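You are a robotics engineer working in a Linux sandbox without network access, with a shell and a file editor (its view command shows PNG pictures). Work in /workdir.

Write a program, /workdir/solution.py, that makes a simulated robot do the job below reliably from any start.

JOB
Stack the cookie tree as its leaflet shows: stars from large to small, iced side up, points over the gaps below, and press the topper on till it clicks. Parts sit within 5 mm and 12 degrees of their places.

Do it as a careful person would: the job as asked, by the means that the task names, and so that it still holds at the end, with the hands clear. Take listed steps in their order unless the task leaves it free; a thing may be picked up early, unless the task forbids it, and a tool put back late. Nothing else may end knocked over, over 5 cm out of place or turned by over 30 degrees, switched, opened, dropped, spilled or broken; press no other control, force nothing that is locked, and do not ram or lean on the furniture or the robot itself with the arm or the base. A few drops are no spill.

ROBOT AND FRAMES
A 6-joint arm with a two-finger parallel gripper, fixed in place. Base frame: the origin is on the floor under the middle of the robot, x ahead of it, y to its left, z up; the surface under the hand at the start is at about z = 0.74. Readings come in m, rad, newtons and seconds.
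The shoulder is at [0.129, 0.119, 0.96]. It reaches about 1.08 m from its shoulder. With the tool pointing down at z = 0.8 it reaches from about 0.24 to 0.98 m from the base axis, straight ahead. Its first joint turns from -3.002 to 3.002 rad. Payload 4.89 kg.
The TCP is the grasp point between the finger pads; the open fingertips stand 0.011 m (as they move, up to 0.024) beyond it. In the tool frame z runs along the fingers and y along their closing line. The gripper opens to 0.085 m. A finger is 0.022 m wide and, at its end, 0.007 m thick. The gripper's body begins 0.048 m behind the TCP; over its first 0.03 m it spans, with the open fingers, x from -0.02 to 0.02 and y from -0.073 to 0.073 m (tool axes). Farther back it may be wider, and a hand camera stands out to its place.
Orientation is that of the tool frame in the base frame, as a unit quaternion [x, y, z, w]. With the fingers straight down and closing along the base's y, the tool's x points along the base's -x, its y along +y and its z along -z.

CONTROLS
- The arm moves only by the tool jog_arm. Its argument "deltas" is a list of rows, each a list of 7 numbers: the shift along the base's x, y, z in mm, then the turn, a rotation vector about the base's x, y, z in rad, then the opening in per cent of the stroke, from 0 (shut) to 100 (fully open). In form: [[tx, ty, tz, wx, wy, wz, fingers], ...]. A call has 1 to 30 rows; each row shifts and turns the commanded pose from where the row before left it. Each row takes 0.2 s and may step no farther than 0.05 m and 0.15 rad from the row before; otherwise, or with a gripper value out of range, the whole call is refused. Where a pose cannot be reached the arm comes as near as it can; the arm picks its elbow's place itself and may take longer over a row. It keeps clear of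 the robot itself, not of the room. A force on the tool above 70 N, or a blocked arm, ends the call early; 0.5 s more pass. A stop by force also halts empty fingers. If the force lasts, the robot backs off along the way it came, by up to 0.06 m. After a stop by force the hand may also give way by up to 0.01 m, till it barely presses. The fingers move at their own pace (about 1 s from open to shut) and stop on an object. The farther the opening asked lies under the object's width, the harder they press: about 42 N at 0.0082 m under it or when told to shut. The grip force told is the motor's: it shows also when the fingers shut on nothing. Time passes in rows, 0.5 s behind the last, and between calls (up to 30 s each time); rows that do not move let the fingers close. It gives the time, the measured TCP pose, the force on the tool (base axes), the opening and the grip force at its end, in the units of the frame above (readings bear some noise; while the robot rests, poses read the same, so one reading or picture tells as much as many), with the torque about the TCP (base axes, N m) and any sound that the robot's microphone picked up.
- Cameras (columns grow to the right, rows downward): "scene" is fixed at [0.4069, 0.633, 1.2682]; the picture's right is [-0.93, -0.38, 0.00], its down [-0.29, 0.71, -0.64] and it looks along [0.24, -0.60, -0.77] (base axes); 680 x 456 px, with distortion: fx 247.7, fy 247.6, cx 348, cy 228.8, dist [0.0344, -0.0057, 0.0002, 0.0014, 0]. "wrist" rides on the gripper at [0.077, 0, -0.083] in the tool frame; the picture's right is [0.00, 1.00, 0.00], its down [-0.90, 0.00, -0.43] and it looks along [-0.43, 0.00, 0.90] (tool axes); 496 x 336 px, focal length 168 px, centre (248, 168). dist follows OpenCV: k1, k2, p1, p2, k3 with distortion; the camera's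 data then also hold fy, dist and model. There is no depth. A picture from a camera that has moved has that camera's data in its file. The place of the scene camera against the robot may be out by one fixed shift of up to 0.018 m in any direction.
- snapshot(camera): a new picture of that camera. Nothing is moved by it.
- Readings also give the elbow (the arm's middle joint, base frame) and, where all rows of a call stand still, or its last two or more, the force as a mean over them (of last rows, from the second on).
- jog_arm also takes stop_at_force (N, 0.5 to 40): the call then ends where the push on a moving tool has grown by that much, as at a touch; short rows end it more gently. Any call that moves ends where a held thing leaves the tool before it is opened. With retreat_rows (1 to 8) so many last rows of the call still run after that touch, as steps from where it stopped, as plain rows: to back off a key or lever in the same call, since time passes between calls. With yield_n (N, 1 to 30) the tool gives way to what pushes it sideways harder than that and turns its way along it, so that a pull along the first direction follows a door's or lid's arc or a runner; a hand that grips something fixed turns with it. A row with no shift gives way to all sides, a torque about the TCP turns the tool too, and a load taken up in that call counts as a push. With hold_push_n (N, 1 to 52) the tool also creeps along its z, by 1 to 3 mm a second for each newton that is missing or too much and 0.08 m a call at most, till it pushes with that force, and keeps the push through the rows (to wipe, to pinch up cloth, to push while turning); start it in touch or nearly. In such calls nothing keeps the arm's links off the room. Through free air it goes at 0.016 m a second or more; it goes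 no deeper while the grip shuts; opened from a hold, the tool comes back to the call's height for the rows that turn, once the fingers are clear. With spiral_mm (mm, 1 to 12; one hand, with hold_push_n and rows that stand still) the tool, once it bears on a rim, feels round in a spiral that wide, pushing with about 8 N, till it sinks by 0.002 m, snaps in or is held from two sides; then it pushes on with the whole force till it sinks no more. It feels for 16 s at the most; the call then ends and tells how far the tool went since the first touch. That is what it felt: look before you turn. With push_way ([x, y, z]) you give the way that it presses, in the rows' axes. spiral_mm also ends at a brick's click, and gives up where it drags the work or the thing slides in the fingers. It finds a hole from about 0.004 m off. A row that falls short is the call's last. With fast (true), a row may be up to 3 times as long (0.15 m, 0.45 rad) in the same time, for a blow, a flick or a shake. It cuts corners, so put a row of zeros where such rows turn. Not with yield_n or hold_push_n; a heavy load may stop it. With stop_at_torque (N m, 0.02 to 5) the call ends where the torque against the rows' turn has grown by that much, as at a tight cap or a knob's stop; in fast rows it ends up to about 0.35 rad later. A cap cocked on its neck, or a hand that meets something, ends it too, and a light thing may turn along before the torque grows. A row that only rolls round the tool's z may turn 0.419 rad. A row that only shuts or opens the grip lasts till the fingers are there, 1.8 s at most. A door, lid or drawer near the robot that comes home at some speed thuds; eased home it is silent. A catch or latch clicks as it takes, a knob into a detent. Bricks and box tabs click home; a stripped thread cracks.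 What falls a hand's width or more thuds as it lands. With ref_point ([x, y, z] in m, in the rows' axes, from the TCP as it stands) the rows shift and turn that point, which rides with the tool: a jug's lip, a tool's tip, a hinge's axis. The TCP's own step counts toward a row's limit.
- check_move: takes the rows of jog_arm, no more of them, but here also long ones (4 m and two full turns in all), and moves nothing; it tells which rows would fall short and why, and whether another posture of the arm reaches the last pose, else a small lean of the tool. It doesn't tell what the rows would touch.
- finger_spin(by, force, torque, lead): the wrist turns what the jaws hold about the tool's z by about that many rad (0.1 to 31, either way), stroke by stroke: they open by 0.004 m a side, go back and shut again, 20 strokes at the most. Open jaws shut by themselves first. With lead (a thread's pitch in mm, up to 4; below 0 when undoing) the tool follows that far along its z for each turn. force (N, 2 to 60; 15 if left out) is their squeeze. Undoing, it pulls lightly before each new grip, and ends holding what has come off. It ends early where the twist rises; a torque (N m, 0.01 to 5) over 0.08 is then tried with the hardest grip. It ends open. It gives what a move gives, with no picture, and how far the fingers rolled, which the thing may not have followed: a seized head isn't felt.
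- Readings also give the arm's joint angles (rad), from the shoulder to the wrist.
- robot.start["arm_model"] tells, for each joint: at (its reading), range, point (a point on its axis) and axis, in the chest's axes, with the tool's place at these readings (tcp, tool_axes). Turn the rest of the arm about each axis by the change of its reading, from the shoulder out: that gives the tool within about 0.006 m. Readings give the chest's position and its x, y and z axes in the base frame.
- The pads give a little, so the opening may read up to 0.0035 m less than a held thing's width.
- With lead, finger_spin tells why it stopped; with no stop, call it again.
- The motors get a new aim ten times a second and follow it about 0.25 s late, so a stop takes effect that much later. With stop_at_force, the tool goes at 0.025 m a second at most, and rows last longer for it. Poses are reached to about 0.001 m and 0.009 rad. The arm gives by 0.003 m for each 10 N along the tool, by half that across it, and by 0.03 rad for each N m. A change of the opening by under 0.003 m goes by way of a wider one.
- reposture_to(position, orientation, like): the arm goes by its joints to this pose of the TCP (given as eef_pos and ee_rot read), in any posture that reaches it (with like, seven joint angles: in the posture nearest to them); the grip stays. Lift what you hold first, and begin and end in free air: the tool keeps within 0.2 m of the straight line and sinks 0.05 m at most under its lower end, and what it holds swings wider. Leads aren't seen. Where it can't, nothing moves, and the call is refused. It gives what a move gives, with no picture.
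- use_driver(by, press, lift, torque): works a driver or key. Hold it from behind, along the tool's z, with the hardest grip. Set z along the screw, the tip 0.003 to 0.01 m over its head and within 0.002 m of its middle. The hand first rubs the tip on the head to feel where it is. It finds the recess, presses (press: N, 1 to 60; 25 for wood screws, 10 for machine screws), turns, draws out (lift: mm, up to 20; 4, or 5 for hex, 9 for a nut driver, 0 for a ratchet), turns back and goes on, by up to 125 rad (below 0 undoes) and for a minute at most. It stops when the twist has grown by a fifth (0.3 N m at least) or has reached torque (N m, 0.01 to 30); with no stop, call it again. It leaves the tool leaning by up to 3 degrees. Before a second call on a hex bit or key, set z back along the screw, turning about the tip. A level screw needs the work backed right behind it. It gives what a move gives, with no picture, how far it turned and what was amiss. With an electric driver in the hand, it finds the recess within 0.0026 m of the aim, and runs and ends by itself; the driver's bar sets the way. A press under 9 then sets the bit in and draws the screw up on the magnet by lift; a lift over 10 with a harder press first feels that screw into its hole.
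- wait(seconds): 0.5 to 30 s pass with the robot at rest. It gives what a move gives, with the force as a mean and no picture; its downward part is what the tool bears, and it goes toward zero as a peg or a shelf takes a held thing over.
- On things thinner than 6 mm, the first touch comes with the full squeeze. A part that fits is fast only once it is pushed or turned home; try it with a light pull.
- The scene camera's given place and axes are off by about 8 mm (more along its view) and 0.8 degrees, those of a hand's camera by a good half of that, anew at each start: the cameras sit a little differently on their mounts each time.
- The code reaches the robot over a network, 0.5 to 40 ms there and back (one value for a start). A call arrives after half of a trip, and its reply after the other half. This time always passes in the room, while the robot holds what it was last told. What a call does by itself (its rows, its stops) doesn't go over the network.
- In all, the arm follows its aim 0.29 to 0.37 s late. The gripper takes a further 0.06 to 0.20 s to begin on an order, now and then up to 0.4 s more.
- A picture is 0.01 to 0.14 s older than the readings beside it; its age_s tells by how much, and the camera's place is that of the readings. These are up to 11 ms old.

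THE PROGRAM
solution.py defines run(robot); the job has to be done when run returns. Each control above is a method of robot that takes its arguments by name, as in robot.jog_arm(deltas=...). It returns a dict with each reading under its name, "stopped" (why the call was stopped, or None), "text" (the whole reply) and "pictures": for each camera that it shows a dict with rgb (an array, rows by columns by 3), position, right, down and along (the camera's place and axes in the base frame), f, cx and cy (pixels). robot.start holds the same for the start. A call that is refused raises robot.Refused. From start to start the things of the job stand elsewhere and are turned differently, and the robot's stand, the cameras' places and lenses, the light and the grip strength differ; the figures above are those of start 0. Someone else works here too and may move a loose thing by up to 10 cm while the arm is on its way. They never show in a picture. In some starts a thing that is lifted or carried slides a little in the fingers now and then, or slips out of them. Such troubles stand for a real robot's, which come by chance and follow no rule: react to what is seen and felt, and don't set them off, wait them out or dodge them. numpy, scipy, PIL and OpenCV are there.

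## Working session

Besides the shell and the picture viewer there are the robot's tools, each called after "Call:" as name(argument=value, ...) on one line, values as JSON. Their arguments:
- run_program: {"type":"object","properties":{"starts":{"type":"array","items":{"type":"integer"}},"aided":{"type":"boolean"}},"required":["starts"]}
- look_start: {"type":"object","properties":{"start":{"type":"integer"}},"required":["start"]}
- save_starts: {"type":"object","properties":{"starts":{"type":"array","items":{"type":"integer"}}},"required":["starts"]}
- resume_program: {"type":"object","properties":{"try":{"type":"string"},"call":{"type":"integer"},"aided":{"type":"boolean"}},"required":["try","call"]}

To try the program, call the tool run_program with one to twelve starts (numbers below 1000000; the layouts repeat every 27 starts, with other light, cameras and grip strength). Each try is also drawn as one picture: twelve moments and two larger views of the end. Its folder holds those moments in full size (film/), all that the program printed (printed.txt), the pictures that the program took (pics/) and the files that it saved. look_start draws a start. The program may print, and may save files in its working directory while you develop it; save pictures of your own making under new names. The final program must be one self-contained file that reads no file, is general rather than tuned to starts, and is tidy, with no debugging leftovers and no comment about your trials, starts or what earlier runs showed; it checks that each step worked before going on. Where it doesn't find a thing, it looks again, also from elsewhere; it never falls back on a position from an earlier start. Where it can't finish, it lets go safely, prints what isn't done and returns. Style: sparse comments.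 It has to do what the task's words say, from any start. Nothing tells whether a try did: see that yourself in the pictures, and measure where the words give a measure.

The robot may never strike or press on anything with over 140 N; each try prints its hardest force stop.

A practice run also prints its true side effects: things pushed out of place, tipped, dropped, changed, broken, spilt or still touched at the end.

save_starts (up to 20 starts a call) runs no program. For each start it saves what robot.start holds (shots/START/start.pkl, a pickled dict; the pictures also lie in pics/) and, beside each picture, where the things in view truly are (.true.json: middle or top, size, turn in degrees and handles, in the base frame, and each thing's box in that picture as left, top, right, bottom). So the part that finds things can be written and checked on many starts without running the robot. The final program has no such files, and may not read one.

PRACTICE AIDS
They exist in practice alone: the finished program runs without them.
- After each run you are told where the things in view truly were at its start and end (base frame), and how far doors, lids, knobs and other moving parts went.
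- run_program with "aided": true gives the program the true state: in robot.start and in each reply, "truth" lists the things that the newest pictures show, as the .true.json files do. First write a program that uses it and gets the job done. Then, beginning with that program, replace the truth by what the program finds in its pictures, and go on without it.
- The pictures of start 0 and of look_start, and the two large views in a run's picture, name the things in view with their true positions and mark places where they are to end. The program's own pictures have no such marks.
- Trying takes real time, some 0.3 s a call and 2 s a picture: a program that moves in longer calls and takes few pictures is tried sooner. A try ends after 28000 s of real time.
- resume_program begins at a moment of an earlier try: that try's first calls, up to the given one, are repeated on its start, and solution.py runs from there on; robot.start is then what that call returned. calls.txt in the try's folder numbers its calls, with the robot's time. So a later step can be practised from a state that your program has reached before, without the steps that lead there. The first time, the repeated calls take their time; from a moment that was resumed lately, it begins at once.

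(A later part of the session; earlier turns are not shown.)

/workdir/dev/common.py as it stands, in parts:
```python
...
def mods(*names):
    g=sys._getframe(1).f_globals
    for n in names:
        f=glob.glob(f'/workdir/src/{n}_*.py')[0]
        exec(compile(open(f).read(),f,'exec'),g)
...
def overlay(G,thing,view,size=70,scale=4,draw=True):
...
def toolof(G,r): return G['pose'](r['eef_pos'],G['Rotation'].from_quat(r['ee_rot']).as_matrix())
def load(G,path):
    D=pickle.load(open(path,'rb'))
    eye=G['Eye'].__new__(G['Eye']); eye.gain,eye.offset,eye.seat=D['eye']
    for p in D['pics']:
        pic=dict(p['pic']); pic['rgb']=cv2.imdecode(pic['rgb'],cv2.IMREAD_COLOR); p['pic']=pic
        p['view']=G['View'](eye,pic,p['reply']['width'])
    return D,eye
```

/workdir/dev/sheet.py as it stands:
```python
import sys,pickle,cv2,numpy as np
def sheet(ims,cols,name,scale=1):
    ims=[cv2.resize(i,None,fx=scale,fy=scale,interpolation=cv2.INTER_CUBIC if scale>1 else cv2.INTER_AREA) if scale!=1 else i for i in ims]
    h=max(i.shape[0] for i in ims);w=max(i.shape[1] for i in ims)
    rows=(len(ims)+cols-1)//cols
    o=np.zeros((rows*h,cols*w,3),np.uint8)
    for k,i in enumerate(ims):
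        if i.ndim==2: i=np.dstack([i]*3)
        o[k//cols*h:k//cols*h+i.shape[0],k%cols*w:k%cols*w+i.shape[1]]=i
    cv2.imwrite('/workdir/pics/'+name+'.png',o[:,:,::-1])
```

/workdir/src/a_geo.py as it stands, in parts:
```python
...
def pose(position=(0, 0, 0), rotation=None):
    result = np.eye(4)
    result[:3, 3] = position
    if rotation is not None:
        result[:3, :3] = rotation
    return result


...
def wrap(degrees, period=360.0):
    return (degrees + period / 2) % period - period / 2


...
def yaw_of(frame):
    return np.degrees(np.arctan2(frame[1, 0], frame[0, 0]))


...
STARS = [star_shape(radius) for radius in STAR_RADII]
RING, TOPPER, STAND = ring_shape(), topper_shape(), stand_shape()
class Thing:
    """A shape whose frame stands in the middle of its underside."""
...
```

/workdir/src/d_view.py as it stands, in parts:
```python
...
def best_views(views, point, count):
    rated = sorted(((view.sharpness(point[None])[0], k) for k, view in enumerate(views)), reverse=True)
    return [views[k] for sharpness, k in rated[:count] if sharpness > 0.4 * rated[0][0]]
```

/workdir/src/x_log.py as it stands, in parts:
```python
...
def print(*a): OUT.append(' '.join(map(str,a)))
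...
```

```bash
cd /workdir && sed -i "s/p\['view'\]=G\['View'\](eye,pic,p\['reply'\]\['width'\])/p['view']=G['View'](eye,pic,p['reply']['width'])/" dev/common.py && cat > dev/calls.py <<'E'
from common import *
mods('a'); G=globals()
D=pickle.load(open(sys.argv[1]+'/D.pkl','rb'))
for rng in sys.argv[2:]:
    a,b=map(int,rng.split('-'))
    for n,k,o in D['log']:
        if a<=n<=b: print(n,len(k['deltas']),np.sum([r[:3] for r in k['deltas']],0).round(1),'g%.1f'%(k['deltas'][-1][6]*.853),{x:y for x,y in k.items() if x!='deltas'} or '',(np.array(o['eef_pos'])*1000).round(1),'F',o['contact_force'],'T',o['ft_torque'],'w%.1f'%(o['width']*1000),'ff',o['finger_force'],(o['stopped'] or '')[:18])
    print()
E
python3 dev/calls.py runs/015_start5 69-75 159-165 513-519 586-587; python3 dev/calls.py runs/015_start0 408-416
cat > dev/t19.py <<'E'
from common import *
mods('a','b','d','e','f'); G=globals()
ORDER=[sh for st in STARS for sh in(RING,st)]+[TOPPER]
ims=[]
for run,ns in(('runs/015_start5',(68,156,191,512,581)),('runs/015_start0',(407,))):
  D,eye=load(G,run+'/D.pkl')
  for p in D['pics']:
    if p['n'] in ns and p['held']:
        v=p['view']; tool=toolof(G,p['reply']); sh=ORDER[p['level']]; th=Thing(sh,tool@p['held'][1])
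        t=min(p['truth'],key=lambda t:np.linalg.norm(t['centre']-th.middle)); print(p['n'],t['name'],((t['centre']-th.middle)*1000).round(1),t['tilt'],'%.1f'%wrap(t['yaw']-yaw_of(th.frame),60))
        ims.append(overlay(G,th,v,*((200,2) if sh in STARS else (100,4))))
th=Thing(RING,pose((.783,.203,.745)))
vs=best_views([p['view'] for p in D['pics'] if p['n']>436],th.middle,3); ims+=[overlay(G,th,v,100,4,False) for v in vs]
print([t for p in D['pics'][-5:] for t in p['truth'] if t['name']=='fondant ring' and t['centre'][2]<.76][:1])
sheet(ims,4,'s6')
E
python3 dev/t19.py
```

```text
69 4 [ -0.    0.2 -18.3] g52.2  [590.2 181.4 985.7] F [0.3, 0.0, -0.4] T [0.03, 0.01, -0.01] w60.7 ff 20.4 
70 1 [ 1.7 -0.9  2.2] g52.2  [592.4 179.9 989.2] F [0.7, -0.5, -0.1] T [-0.01, -0.02, -0.04] w60.7 ff 20.2 
71 15 [  0.   0. -14.] g52.2 {'stop_at_force': 3} [592.9 180.5 977.5] F [-0.3, -0.6, -0.8] T [0.01, 0.05, -0.04] w60.7 ff 20.5 stopped in row 14:
72 2 [0. 0. 2.] g52.2  [592.8 180.4 979.4] F [-0.4, 0.2, 0.5] T [0.0, 0.02, 0.03] w60.7 ff 20.7 
73 4 [ 1.4 -1.3 -2.4] g52.2 {'stop_at_force': 3} [592.4 179.6 980. ] F [-1.7, -0.1, -0.2] T [0.01, 0.02, 0.04] w60.7 ff 20.5 stopped in row 4: 
74 2 [0. 0. 2.] g52.2  [593.8 179.2 982.3] F [-0.6, 0.1, -0.3] T [0.01, 0.01, 0.01] w60.7 ff 20.8 
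75 6 [ 1.9 -0.4 -4.9] g52.2 {'stop_at_force': 3} [593.1 179.8 980.4] F [-0.8, 0.3, 0.7] T [0.0, 0.03, -0.02] w60.7 ff 20.5 stopped in row 5: 

159 1 [ 0.1  0.1 -0.4] g47.2  [601.8 157.4 991.1] F [-0.7, 0.1, 0.0] T [0.01, -0.02, -0.02] w55.9 ff 20.9 
160 1 [ 0.1  0.1 -0.5] g47.2  [601.7 157.3 990. ] F [0.3, -0.6, -0.1] T [-0.03, 0.0, -0.01] w55.9 ff 20.0 
161 15 [  0.   0. -14.] g47.2 {'stop_at_force': 3} [601.7 157.2 976.4] F [0.5, 1.6, 0.1] T [-0.02, 0.01, 0.03] w55.9 ff 20.1 stopped in row 15:
162 2 [0. 0. 2.] g47.2  [601.2 157.  977.6] F [2.7, 2.1, -1.4] T [0.02, 0.02, 0.03] w55.9 ff 20.5 
163 6 [-0.1 -0.5 -5. ] g47.2 {'stop_at_force': 3} [601.7 157.  974.6] F [0.2, 0.0, -0.9] T [0.03, 0.03, 0.01] w55.9 ff 20.4 stopped in row 6: 
164 2 [0. 0. 2.] g47.2  [600.7 157.  976.4] F [1.7, 2.2, -2.2] T [0.03, 0.02, 0.07] w55.9 ff 20.0 
165 4 [-0.1 -0.3 -3.2] g47.2 {'stop_at_force': 3} [602.1 156.7 974.3] F [2.1, 3.1, -0.9] T [0.05, 0.01, 0.05] w55.9 ff 20.8 stopped in row 4: 

513 5 [  0.   0. -41.] g58.0 {'stop_at_force': 6} [796.4 171.8 769.2] F [-0.2, 0.5, 0.4] T [0.03, 0.0, 0.0] w57.9 ff 0.0 
514 1 [-0.1  0.8 -0.7] g58.0  [796.2 173.  768.1] F [-0.4, -0.1, 0.3] T [-0.05, 0.0, 0.02] w57.9 ff 0.1 
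515 3 [ 0.  0. -4.] g58.0 {'stop_at_force': 6} [797.1 171.6 763.7] F [-0.5, 0.1, 0.9] T [0.01, 0.01, 0.03] w57.9 ff 0.1 
516 1 [0. 0. 0.] g35.0  [797.1 171.6 763.9] F [-0.2, 0.1, -1.1] T [0.0, 0.0, 0.01] w43.6 ff 20.0 
517 4 [ 0.1 -0.8 45.7] g35.0  [797.4 171.7 808.7] F [0.2, 0.2, 0.9] T [-0.03, 0.02, -0.02] w33.1 ff 0.1 
518 19 [-156.2    8.4  206.6] g35.0  [797.1 171.7 808.5] F [0.6, -0.2, 0.2] T [0.02, -0.05, -0.01] w38.2 ff 0.0 stopped in row 1: 
519 1 [0. 0. 0.] g35.0  [797.2 171.6 808.7] F [-0.3, -0.1, 0.0] T [0.02, -0.01, -0.03] w34.8 ff 0.0 

586 1 [0.6 0.2 0.2] g0.0  [ 641.9  180.6 1008.5] F [0.1, 0.1, -1.0] T [0.02, 0.02, 0.01] w9.8 ff 20.5 
587 28 [  0.    0.  -27.6] g0.0 {'stop_at_force': 3} [641.4 180.8 990.8] F [-2.5, 0.4, -1.5] T [-0.16, -0.04, -0.03] w9.8 ff 20.8 stopped in row 19:

408 4 [ -0.2  -0.2 -20.6] g15.0  [684.8 240.  990.9] F [0.6, -0.3, -0.6] T [0.02, 0.04, 0.02] w22.0 ff 32.1 
409 1 [-0.3  0.6  0.5] g15.0  [684.4 240.8 990.9] F [-0.5, 0.1, 0.7] T [0.0, 0.0, 0.0] w22.0 ff 32.4 
410 1 [-0.  -0.   0.5] g15.0  [683.5 240.4 991.9] F [0.5, 0.4, -0.5] T [0.02, 0.05, 0.02] w22.0 ff 32.5 
411 1 [ 0.6  0.3 -0.2] g15.0  [684.4 240.8 991.9] F [0.4, -0.3, 1.0] T [0.02, -0.03, -0.01] w22.0 ff 32.4 
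412 15 [  0.   0. -14.] g15.0 {'stop_at_force': 3} [685.2 241.7 980.7] F [2.3, -0.3, -0.7] T [-0.01, -0.05, 0.0] w22.0 ff 32.4 stopped in row 15:
413 2 [0. 0. 2.] g15.0  [684.3 241.6 983.5] F [0.5, 0.1, -0.2] T [0.02, 0.04, -0.02] w22.0 ff 32.0 
414 5 [-0.6 -0.1 -4.2] g15.0 {'stop_at_force': 3} [684.5 241.8 982. ] F [0.2, -0.3, -0.2] T [0.01, 0.01, 0.03] w22.0 ff 32.1 stopped in row 5: 
415 2 [0. 0. 2.] g15.0  [684.1 241.5 983.6] F [0.6, -0.8, 0.5] T [0.0, 0.01, 0.01] w22.0 ff 32.6 
416 6 [ 0.1 -0.2 -5.5] g15.0 {'stop_at_force': 3} [684.8 241.4 981.9] F [1.4, 0.2, 1.2] T [0.01, -0.05, -0.01] w22.0 ff 32.3 stopped in row 5: 

68 star cookie [ 1.2 -0.  -1.6] 0 0.1
156 star cookie [ 0.2 -0.3 -2.9] 4 -0.1
191 star cookie [-0.   0.9 -0.8] 0 1.3
581 fondant ring [  0.3  -1.3 -80.9] 0 7.2
407 fondant ring [-1.7 -0.6  3. ] 1 -22.1
[{'name': 'fondant ring', 'centre': [0.783, 0.203, 0.751], 'size': [0.024, 0.024, 0.011], 'yaw': -153.0, 'tilt': 90, 'foot_top_z': [0.735, 0.767]}]
```

View /workdir/pics/s6.png

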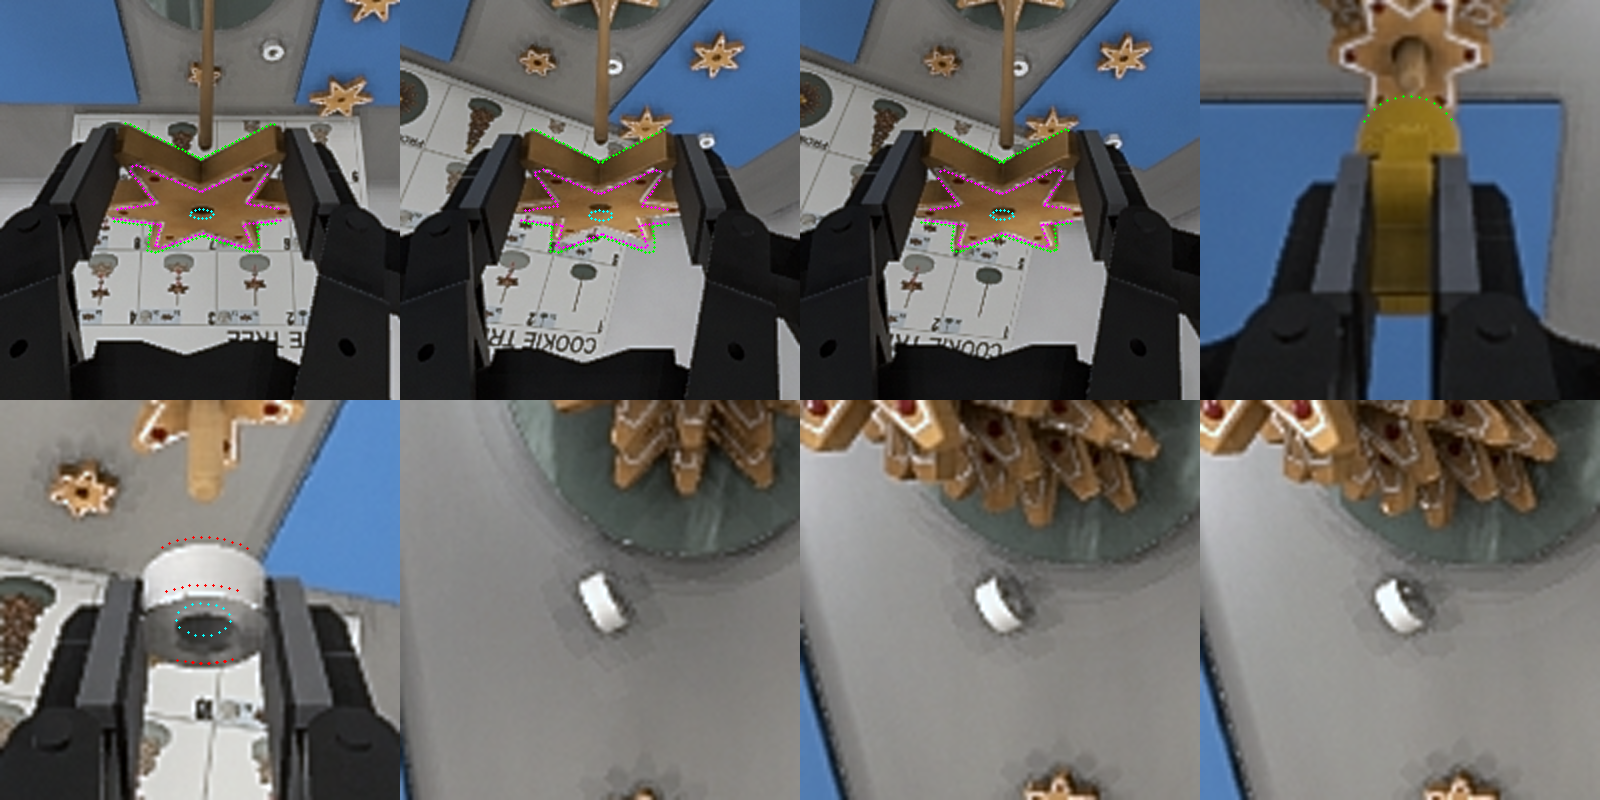

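```bash
cd /workdir && wc -l src/*.py && cat mk.sh && cat src/a_geo.py src/b_room.py src/c_arm.py
```

```text
  256 src/a_geo.py
  124 src/b_room.py
   66 src/c_arm.py
   90 src/d_view.py
  134 src/e_fit.py
  218 src/f_find.py
   95 src/g_plan.py
  375 src/h_job.py
   40 src/x_collect.py
   63 src/x_log.py
    2 src/x_survey.py
 1463 total
#!/bin/bash
cd /workdir; ./build.sh a_geo.py b_room.py c_arm.py d_view.py e_fit.py f_find.py g_plan.py h_job.py "$@"
"""Stack the cookie tree: a ring and a star in turn, large to small, then the topper."""
import copy
import itertools
from collections import namedtuple

import cv2
import numpy as np
from scipy.spatial.transform import Rotation

TABLE = 0.74
BOARD_THICK, LEAFLET_WIDTH = 0.008, 0.42
BASE_RADIUS, BASE_THICK = 0.075, 0.021
ROD_RADIUS, ROD_TOP = 0.0042, 0.2193
RING_RADIUS, RING_THICK, HOLE_RADIUS = 0.012, 0.011, 0.005
STAR_RADII = [0.057 - 0.005 * k for k in range(8)]
STAR_THICK, STAR_TIP = 0.012, 0.0024
SOCKET_RADIUS, SOCKET_HEIGHT = 0.0102, 0.017
PLATE_RADIUS, PLATE_THICK, TOPPER_HEIGHT = 0.017, 0.0086, 0.0463

STROKE = 0.0853
PAD = 0.011
SHOULDER = np.array([0.06, 0.0, 0.96])
UP = np.array([0.0, 0.0, 1.0])
DOWN = np.diag([-1.0, 1.0, -1.0])


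class Setback(Exception):
    """A step went wrong and may be tried again."""


class NoWay(Setback):
    """The hand cannot get there."""


class GiveUp(Exception):
    """The job cannot be finished."""


# ---------------------------------------------------------------- poses

def pose(position=(0, 0, 0), rotation=None):
    result = np.eye(4)
    result[:3, 3] = position
    if rotation is not None:
        result[:3, :3] = rotation
    return result


def spin(axis, degrees):
    return Rotation.from_euler(axis, degrees, degrees=True).as_matrix()


def aim(heading, tilt):
    """Tool axes with the fingers leaning towards heading and the camera behind them."""
    return spin("ZY", [heading, -tilt]) @ DOWN


def twist(six):
    return pose(six[:3], Rotation.from_rotvec(six[3:]).as_matrix())


def shifted(frame, shift):
    return pose(frame[:3, 3] + shift, frame[:3, :3])


def inverse(frame):
    return pose(-frame[:3, :3].T @ frame[:3, 3], frame[:3, :3].T)


def carry(frame, points):
    return points @ np.swapaxes(frame[..., :3, :3], -1, -2) + frame[..., None, :3, 3]


def unit(vectors):
    return vectors / (np.linalg.norm(vectors, axis=-1, keepdims=True) + 1e-12)


def wrap(degrees, period=360.0):
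    return (degrees + period / 2) % period - period / 2


def level(heading):
    return np.array([np.cos(np.radians(heading)), np.sin(np.radians(heading)), 0.0])


def yaw_of(frame):
    return np.degrees(np.arctan2(frame[1, 0], frame[0, 0]))


def lean_of(frame):
    return np.degrees(np.arccos(np.clip(frame[2, 2], -1, 1)))


def bearing(point):
    return np.degrees(np.arctan2(point[1], point[0] - SHOULDER[0]))


def apart(a, b):
    return np.linalg.norm((a[:3, 3] - b[:3, 3])[:2])


def tool_angles(frame):
    angles = Rotation.from_matrix(frame[:3, :3] @ DOWN).as_euler("ZYX", degrees=True)
    outward = bearing(frame[:3, 3])
    angles[0] = outward + wrap(angles[0] - outward)
    return angles


def line(start, end, step, turn=7.0, ease=False):
    """Tool poses from start (left out) to end; the wrist never turns through its limit."""
    a, b = tool_angles(start), tool_angles(end)
    length = max(np.linalg.norm(end[:3, 3] - start[:3, 3]) / step, np.abs(b - a).sum() / turn)
    count = int(length * (1.3 if ease else 1.0)) + 1
    share = np.arange(1, count + 1)[:, None] / count
    if ease:
        share = 0.4 * share + 0.6 * share ** 2 * (3 - 2 * share)
    poses = np.tile(np.eye(4), (count, 1, 1))
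    poses[:, :3, :3] = spin("ZYX", a + share * (b - a)) @ DOWN
    poses[:, :3, 3] = start[:3, 3] + share * (end[:3, 3] - start[:3, 3])
    return poses


# ---------------------------------------------------------------- shapes

def circle(radius, z, count=32):
    angle = np.arange(count) * 2 * np.pi / count
    return np.c_[radius * np.cos(angle), radius * np.sin(angle), np.full(count, z)]


def prism(outline, shift):
    return np.vstack([outline, outline + shift])


def corners(box):
    return np.array(list(itertools.product(*box)))


def star_outline(radius, valley, tip, points=6):
    half = np.pi / points
    point = np.array([[valley * np.cos(half), -valley * np.sin(half), 0],
                      [radius, -tip, 0], [radius, tip, 0]])
    return np.vstack([point @ spin("z", k * 360 / points).T for k in range(points)])


def star_pieces(outline, shift):
    points = [np.roll(outline, -k, axis=0)[:4] for k in range(0, len(outline), 3)]
    return [prism(flat, shift) for flat in points + [outline[::3]]]


class Shape:
    """Convex pieces and closed surface lines, each with the kind of edge it shows."""

    def __init__(self, kind, radius, height, pieces, lines=()):
        self.kind, self.radius, self.height = kind, radius, height
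        self.pieces, self.lines = pieces, lines
        self.points = np.vstack([piece for piece, _ in pieces])


def star_shape(radius):
    outline = star_outline(radius - 0.0004, max(0.46 * radius, 0.014), STAR_TIP)
    pieces = [(piece, "warm") for piece in star_pieces(outline, STAR_THICK * UP)]
    icing = 0.837 * outline + (STAR_THICK + 0.0002) * UP
    return Shape("star", radius, STAR_THICK, pieces, [(icing, "icing"), (circle(HOLE_RADIUS, STAR_THICK, 16), "hole")])


def ring_shape():
    rim = circle(RING_RADIUS, 0)
    lines = [(rim + RING_THICK * UP, "any"), (circle(HOLE_RADIUS, RING_THICK - 0.0015, 16), "hole")]
    return Shape("ring", RING_RADIUS, RING_THICK, [(prism(rim, RING_THICK * UP), "any")], lines)


def topper_shape():
    socket = prism(circle(SOCKET_RADIUS, 0), SOCKET_HEIGHT * UP)
    outline = star_outline(PLATE_RADIUS, 0.0088, 0.0003, 5) @ spin("y", -90).T
    outline += [PLATE_THICK / -2, 0, TOPPER_HEIGHT - PLATE_RADIUS]
    pieces = [socket] + star_pieces(outline, [PLATE_THICK, 0, 0])
    return Shape("topper", PLATE_RADIUS, TOPPER_HEIGHT, [(piece, "warm") for piece in pieces])


def stand_shape(covered=0.0):
    """The stand, with its rod hidden up to the given height over the base."""
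    rod = np.vstack([circle(ROD_RADIUS, BASE_THICK + covered), circle(ROD_RADIUS, ROD_TOP - 0.0015),
                     circle(0.0025, ROD_TOP)])
    return Shape("stand", BASE_RADIUS, ROD_TOP, [(rod, "warm")], [(circle(BASE_RADIUS, BASE_THICK, 64), "any")])


STARS = [star_shape(radius) for radius in STAR_RADII]
RING, TOPPER, STAND = ring_shape(), topper_shape(), stand_shape()


class Thing:
    """A shape whose frame stands in the middle of its underside."""

    def __init__(self, shape, frame):
        self.shape, self.frame = shape, frame

    @property
    def middle(self):
        return self.frame[:3, 3] + self.frame[:3, 2] * self.shape.height / 2


def fingertip(opening):
    """How far the fingertips stand beyond the TCP; they swing on an arc."""
    return np.sqrt(0.05706 ** 2 - (opening / 2 - 0.0052) ** 2) - 0.0323


def hand_boxes(opening):
    """Boxes in the tool frame; the first four are the fingers."""
    tip, y = fingertip(opening), opening / 2
    finger = [((-PAD, PAD), (y, y + 0.0075), (tip - 0.037, tip)),
              ((-PAD, PAD), (y, y + 0.014), (tip - 0.037, tip - 0.008))]
    knuckle = [((-0.02, 0.02), (y - 0.004, y + 0.031), (-0.07, tip - 0.033))]
    body = [((-0.02, 0.02), (-0.04, 0.04), (-0.09, -0.048)),
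            ((-0.02, 0.02), (-0.068, 0.068), (-0.115, -0.065)),
            ((-0.039, 0.039), (-0.039, 0.039), (-0.2, -0.092)),
            ((-0.057, -0.03), (-0.023, 0.023), (-0.125, -0.095)),
            ((0.062, 0.104), (-0.018, 0.018), (-0.122, -0.086)),
            ((0.035, 0.07), (-0.01, 0.01), (-0.135, -0.105))]

    def both(boxes):
        return boxes + [(xs, (-ys[1], -ys[0]), zs) for xs, ys, zs in boxes]

    return np.array(both(finger) + both(knuckle) + body)


def box_skin(box, spacing):
    axes = [np.linspace(low, high, int((high - low) / spacing) + 2) for low, high in box]
    grid = np.stack(np.meshgrid(*axes), -1).reshape(-1, 3)
    return grid[((grid == box[:, 0]) | (grid == box[:, 1])).any(1)]


def arm_links(tools):
    """Whether each tool pose is in easy reach, and the links as (end, end, radius)."""
    along = tools[:, :3, 2]
    wrist = tools[:, :3, 3] - 0.242 * along
    offset = wrist - SHOULDER
    span = np.hypot(offset[:, 0], offset[:, 1])
    swing = np.arctan2(offset[:, 1], offset[:, 0]) - np.arcsin(0.134 / np.maximum(span, 0.14))
    out = np.c_[np.cos(swing), np.sin(swing), 0 * swing]
    side = np.cross(UP, out)
    back = np.cross(side, along)
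    knee = wrist + 0.1 * unit(back)
    ahead, rise = ((knee - SHOULDER) * out).sum(1), knee[:, 2] - SHOULDER[2]
    stretch = np.hypot(ahead, rise)
    slope = np.arctan2(rise, ahead) + np.arccos(
        np.clip((0.425 ** 2 - 0.392 ** 2 + stretch ** 2) / (0.85 * stretch), -1, 1))
    elbow = SHOULDER + 0.425 * (out * np.cos(slope)[:, None] + UP * np.sin(slope)[:, None])
    roll = (tools[:, :3, 1] * side).sum(1)
    easy = ((stretch < 0.811) & (ahead > 0.16) & (span > 0.27) & (roll > -0.96)
            & (np.linalg.norm(back, axis=1) > 0.4))
    links = [(SHOULDER + 0.138 * side, elbow + 0.138 * side, 0.06),
             (elbow, elbow + 0.14 * side, 0.065),
             (elbow + 0.007 * side, knee - 0.127 * side, 0.06),
             (knee - 0.147 * side, knee, 0.056), (knee, wrist, 0.056)]
    return easy, links


# ---------------------------------------------------------------- free space

CELL = 0.002
GRID_X, GRID_Y = np.arange(0.1, 1.3, CELL), np.arange(-0.8, 1.0, CELL)
GRID = np.stack(np.meshgrid(GRID_X, GRID_Y, indexing="ij"), -1)


def cell_of(points):
    index = np.rint((points[..., :2] - GRID[0, 0]) / CELL).astype(int)
    return np.clip(index[..., 0], 0, len(GRID_X) - 1), np.clip(index[..., 1], 0, len(GRID_Y) - 1)


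def disc(radius):
    reach = int(round(radius / CELL))
    return cv2.getStructuringElement(cv2.MORPH_ELLIPSE, (2 * reach + 1,) * 2)


def paint(image, points, value):
    """Fill the outline of a convex piece into a map of the table."""
    cells = (points[:, 1::-1] - GRID[0, 0, ::-1]) / CELL
    cv2.fillConvexPoly(image, cv2.convexHull(np.rint(cells * 16).astype(np.int32)), value, shift=4)


class Space:
    """A height map of what stands on the table, and the rod."""

    def __init__(self, ground, things=(), stand=None):
        height = ground.copy()
        pieces = [carry(thing.frame, piece) for thing in things for piece, _ in thing.shape.pieces]
        self.rod = None
        if stand is not None:
            pieces.append(carry(stand.frame, STAND.lines[0][0]))
            self.rod = stand.frame[:3, 3] + np.linspace(BASE_THICK, ROD_TOP, 41)[:, None] * UP
        layer = np.zeros_like(height)
        for piece in sorted(pieces, key=lambda piece: piece[:, 2].max()):
            paint(layer, piece, float(piece[:, 2].max()))
        self.height = np.maximum(height, layer)
        self.grown = {}

    def under(self, points, margin):
        if margin not in self.grown:
            kernel = disc(margin) if margin < 0.02 else np.ones(disc(margin).shape, np.uint8)
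            self.grown[margin] = cv2.dilate(self.height, kernel)
        return self.grown[margin][cell_of(points)]

    def above(self, tools, points, margin, gap):
        points = carry(tools, points)
        return (points[..., 2] - self.under(points, margin)).min(1) > gap

    def arm_free(self, tools, slack):
        free, links = arm_links(tools)
        for a, b, radius in links:
            spine = a[:, None] + np.linspace(0, 1, 6)[:, None] * (b - a)[:, None]
            free &= (spine[..., 2] - self.under(spine, 0.05)).min(1) > radius
            if self.rod is not None:
                to_rod, axis = self.rod[::4] - a[:, None], (b - a)[:, None]
                share = np.clip((to_rod * axis).sum(2) / (axis ** 2).sum(2), 0, 1)
                distance = np.linalg.norm(to_rod - share[..., None] * axis, axis=2).min(1)
                free &= distance > radius + 0.012 + slack
        return free

    def rod_gap(self, tools, boxes):
        if self.rod is None:
            return np.ones(len(tools))
        rod = ((self.rod - tools[:, None, :3, 3]) @ tools[:, :3, :3])[:, :, None]
        outside = np.maximum(np.maximum(boxes[..., 0] - rod, rod - boxes[..., 1]), 0)
        return np.linalg.norm(outside, axis=3).min((1, 2)) - ROD_RADIUS

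    def free(self, tools, opening, load=None, margin=0.002, gap=0.0, threaded=False):
        """Which tool poses keep arm, hand and load (a Thing in the tool frame) off everything."""
        tools = np.reshape(tools, (-1, 4, 4))
        free = self.arm_free(tools, gap)
        tools, boxes = tools[free], hand_boxes(opening)
        if not len(tools):
            return free
        fingers = np.vstack([box_skin(box, 0.005) for box in boxes[:4]])
        body = np.vstack([box_skin(box, 0.02) for box in boxes[4:]])
        clear = self.above(tools, fingers, margin, gap) & self.above(tools, body, 0.01, gap + 0.002)
        clear &= self.rod_gap(tools, boxes[6 * threaded:]) > 0.004 + gap
        if load is not None:
            clear &= self.above(tools, carry(load.frame, load.shape.points), 0.01, gap)
            extent = np.c_[load.shape.points.min(0), load.shape.points.max(0)]
            clear &= self.rod_gap(tools @ load.frame, extent[None]) > 0.004 + gap
        free[free] = clear
        return free

    def route(self, start, goal, opening, load=None):
        """Corner poses of a free way from start to goal, or None."""
        def passable(a, b):
            poses = line(a, b, 0.01, 4.0)
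            from_ends = np.min([np.linalg.norm(poses[:, :3, 3] - end[:3, 3], axis=1)
                                for end in (start, goal)], axis=0)
            far = from_ends > 0.04
            leaving = np.linalg.norm(poses[:, :3, 3] - start[:3, 3], axis=1) < 0.04
            near = ~far & ~(leaving & hemmed_in & (b[2, 3] > a[2, 3] + 0.02))
            return (self.free(poses[far], opening, load, 0.01, 0.01).all()
                    and self.free(poses[near], opening, load, 0.004, 0.001).all())

        def exits(end):
            inward = -level(bearing(end[:3, 3]))
            upright = aim(tool_angles(end)[0], 15)
            for height in (end[2, 3] + 0.04, 0.9, 1.02, 1.08):
                for pull, rotation in itertools.product((0, 0.06, 0.15, -0.06), (end[:3, :3], upright)):
                    if height >= end[2, 3]:
                        yield pose(end[:3, 3] + (height - end[2, 3]) * UP + pull * inward, rotation)

        def length(way):
            return sum(np.linalg.norm(b[:3, 3] - a[:3, 3]) + 0.03 for a, b in zip(way, way[1:]))

        hemmed_in = not self.free(start, opening, load, 0.004, 0.001)[0]
        if passable(start, goal):
            return [goal]
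        firsts = [start] + [p for p in exits(start) if passable(start, p)]
        lasts = [goal] + [p for p in exits(goal) if passable(p, goal)]
        ways = sorted(([start, a, b, goal] for a in firsts for b in lasts), key=length)
        hub = pose((0.55, 0.15, 1.06), aim(10, 10))
        for middle in ([], [hub]):
            for _, a, b, _ in ways[:: 1 + len(ways) // 150]:
                way = [a] + middle + [b]
                if all(passable(p, q) for p, q in zip(way, way[1:])):
                    return [p for p in way if p is not start and p is not goal] + [goal]
        return None



# ---------------------------------------------------------------- motion

class Arm:
    """Moves the tool by absolute poses: target is where it is told to be, tool where it is."""

    def __init__(self, robot):
        self.robot = robot
        self.read(robot.start)
        self.target, self.opening = self.tool, STROKE
        self.clicked = False

    def read(self, reply):
        self.reply, self.width = reply, reply["width"]
        self.tool = pose(reply["eef_pos"], Rotation.from_quat(reply["ee_rot"]).as_matrix())

    def send(self, poses, **options):
        """Go through these poses; tells if a touch that was asked for ended the move."""
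        for first in range(0, len(poses), 30):
            rows = []
            for step in poses[first:first + 30]:
                turn = Rotation.from_matrix(step[:3, :3] @ self.target[:3, :3].T).as_rotvec()
                shift = 1000 * (step[:3, 3] - self.target[:3, 3])
                rows.append([float(v) for v in (*shift, *turn, min(100, 100 * self.opening / STROKE))])
                self.target = step
            self.read(self.robot.jog_arm(deltas=rows, **options))
            self.clicked |= "click" in self.reply["text"].lower()
            stopped = self.reply["stopped"]
            if stopped:
                self.target = self.tool
                if "as was asked" not in stopped:
                    raise Setback(stopped)
                return True
        return False

    def follow(self, way, step=0.045):
        ends = [self.target] + list(way)
        self.send([p for a, b in zip(ends, ends[1:]) for p in (*line(a, b, step, ease=True), b)])

    def move_by(self, shift):
        self.follow([shifted(self.target, shift)], 0.02)

    def lower(self, depth, step, force):
        """Go down by this much; tells if the tool met something. A touch counts once it repeats."""
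        goal, touch = shifted(self.target, -depth * UP), np.inf
        for _ in range(5):
            if not self.send(line(self.target, goal, step), stop_at_force=force):
                return False
            if abs(self.tool[2, 3] - touch) < 0.001:
                break
            touch, step = self.tool[2, 3], min(step, 0.002)
            self.move_by(0.002 * UP)
        return True

    def grip(self, opening):
        self.opening = float(np.clip(opening, 0, STROKE))
        self.send([self.target])

    def settle(self, goal):
        """The joints stick a little: nudge until the readings agree with the goal."""
        for _ in range(4):
            error = goal[:3, 3] - self.tool[:3, 3]
            if np.linalg.norm(error) < 0.0006:
                break
            self.send([shifted(self.target, 0.7 * error)])
```

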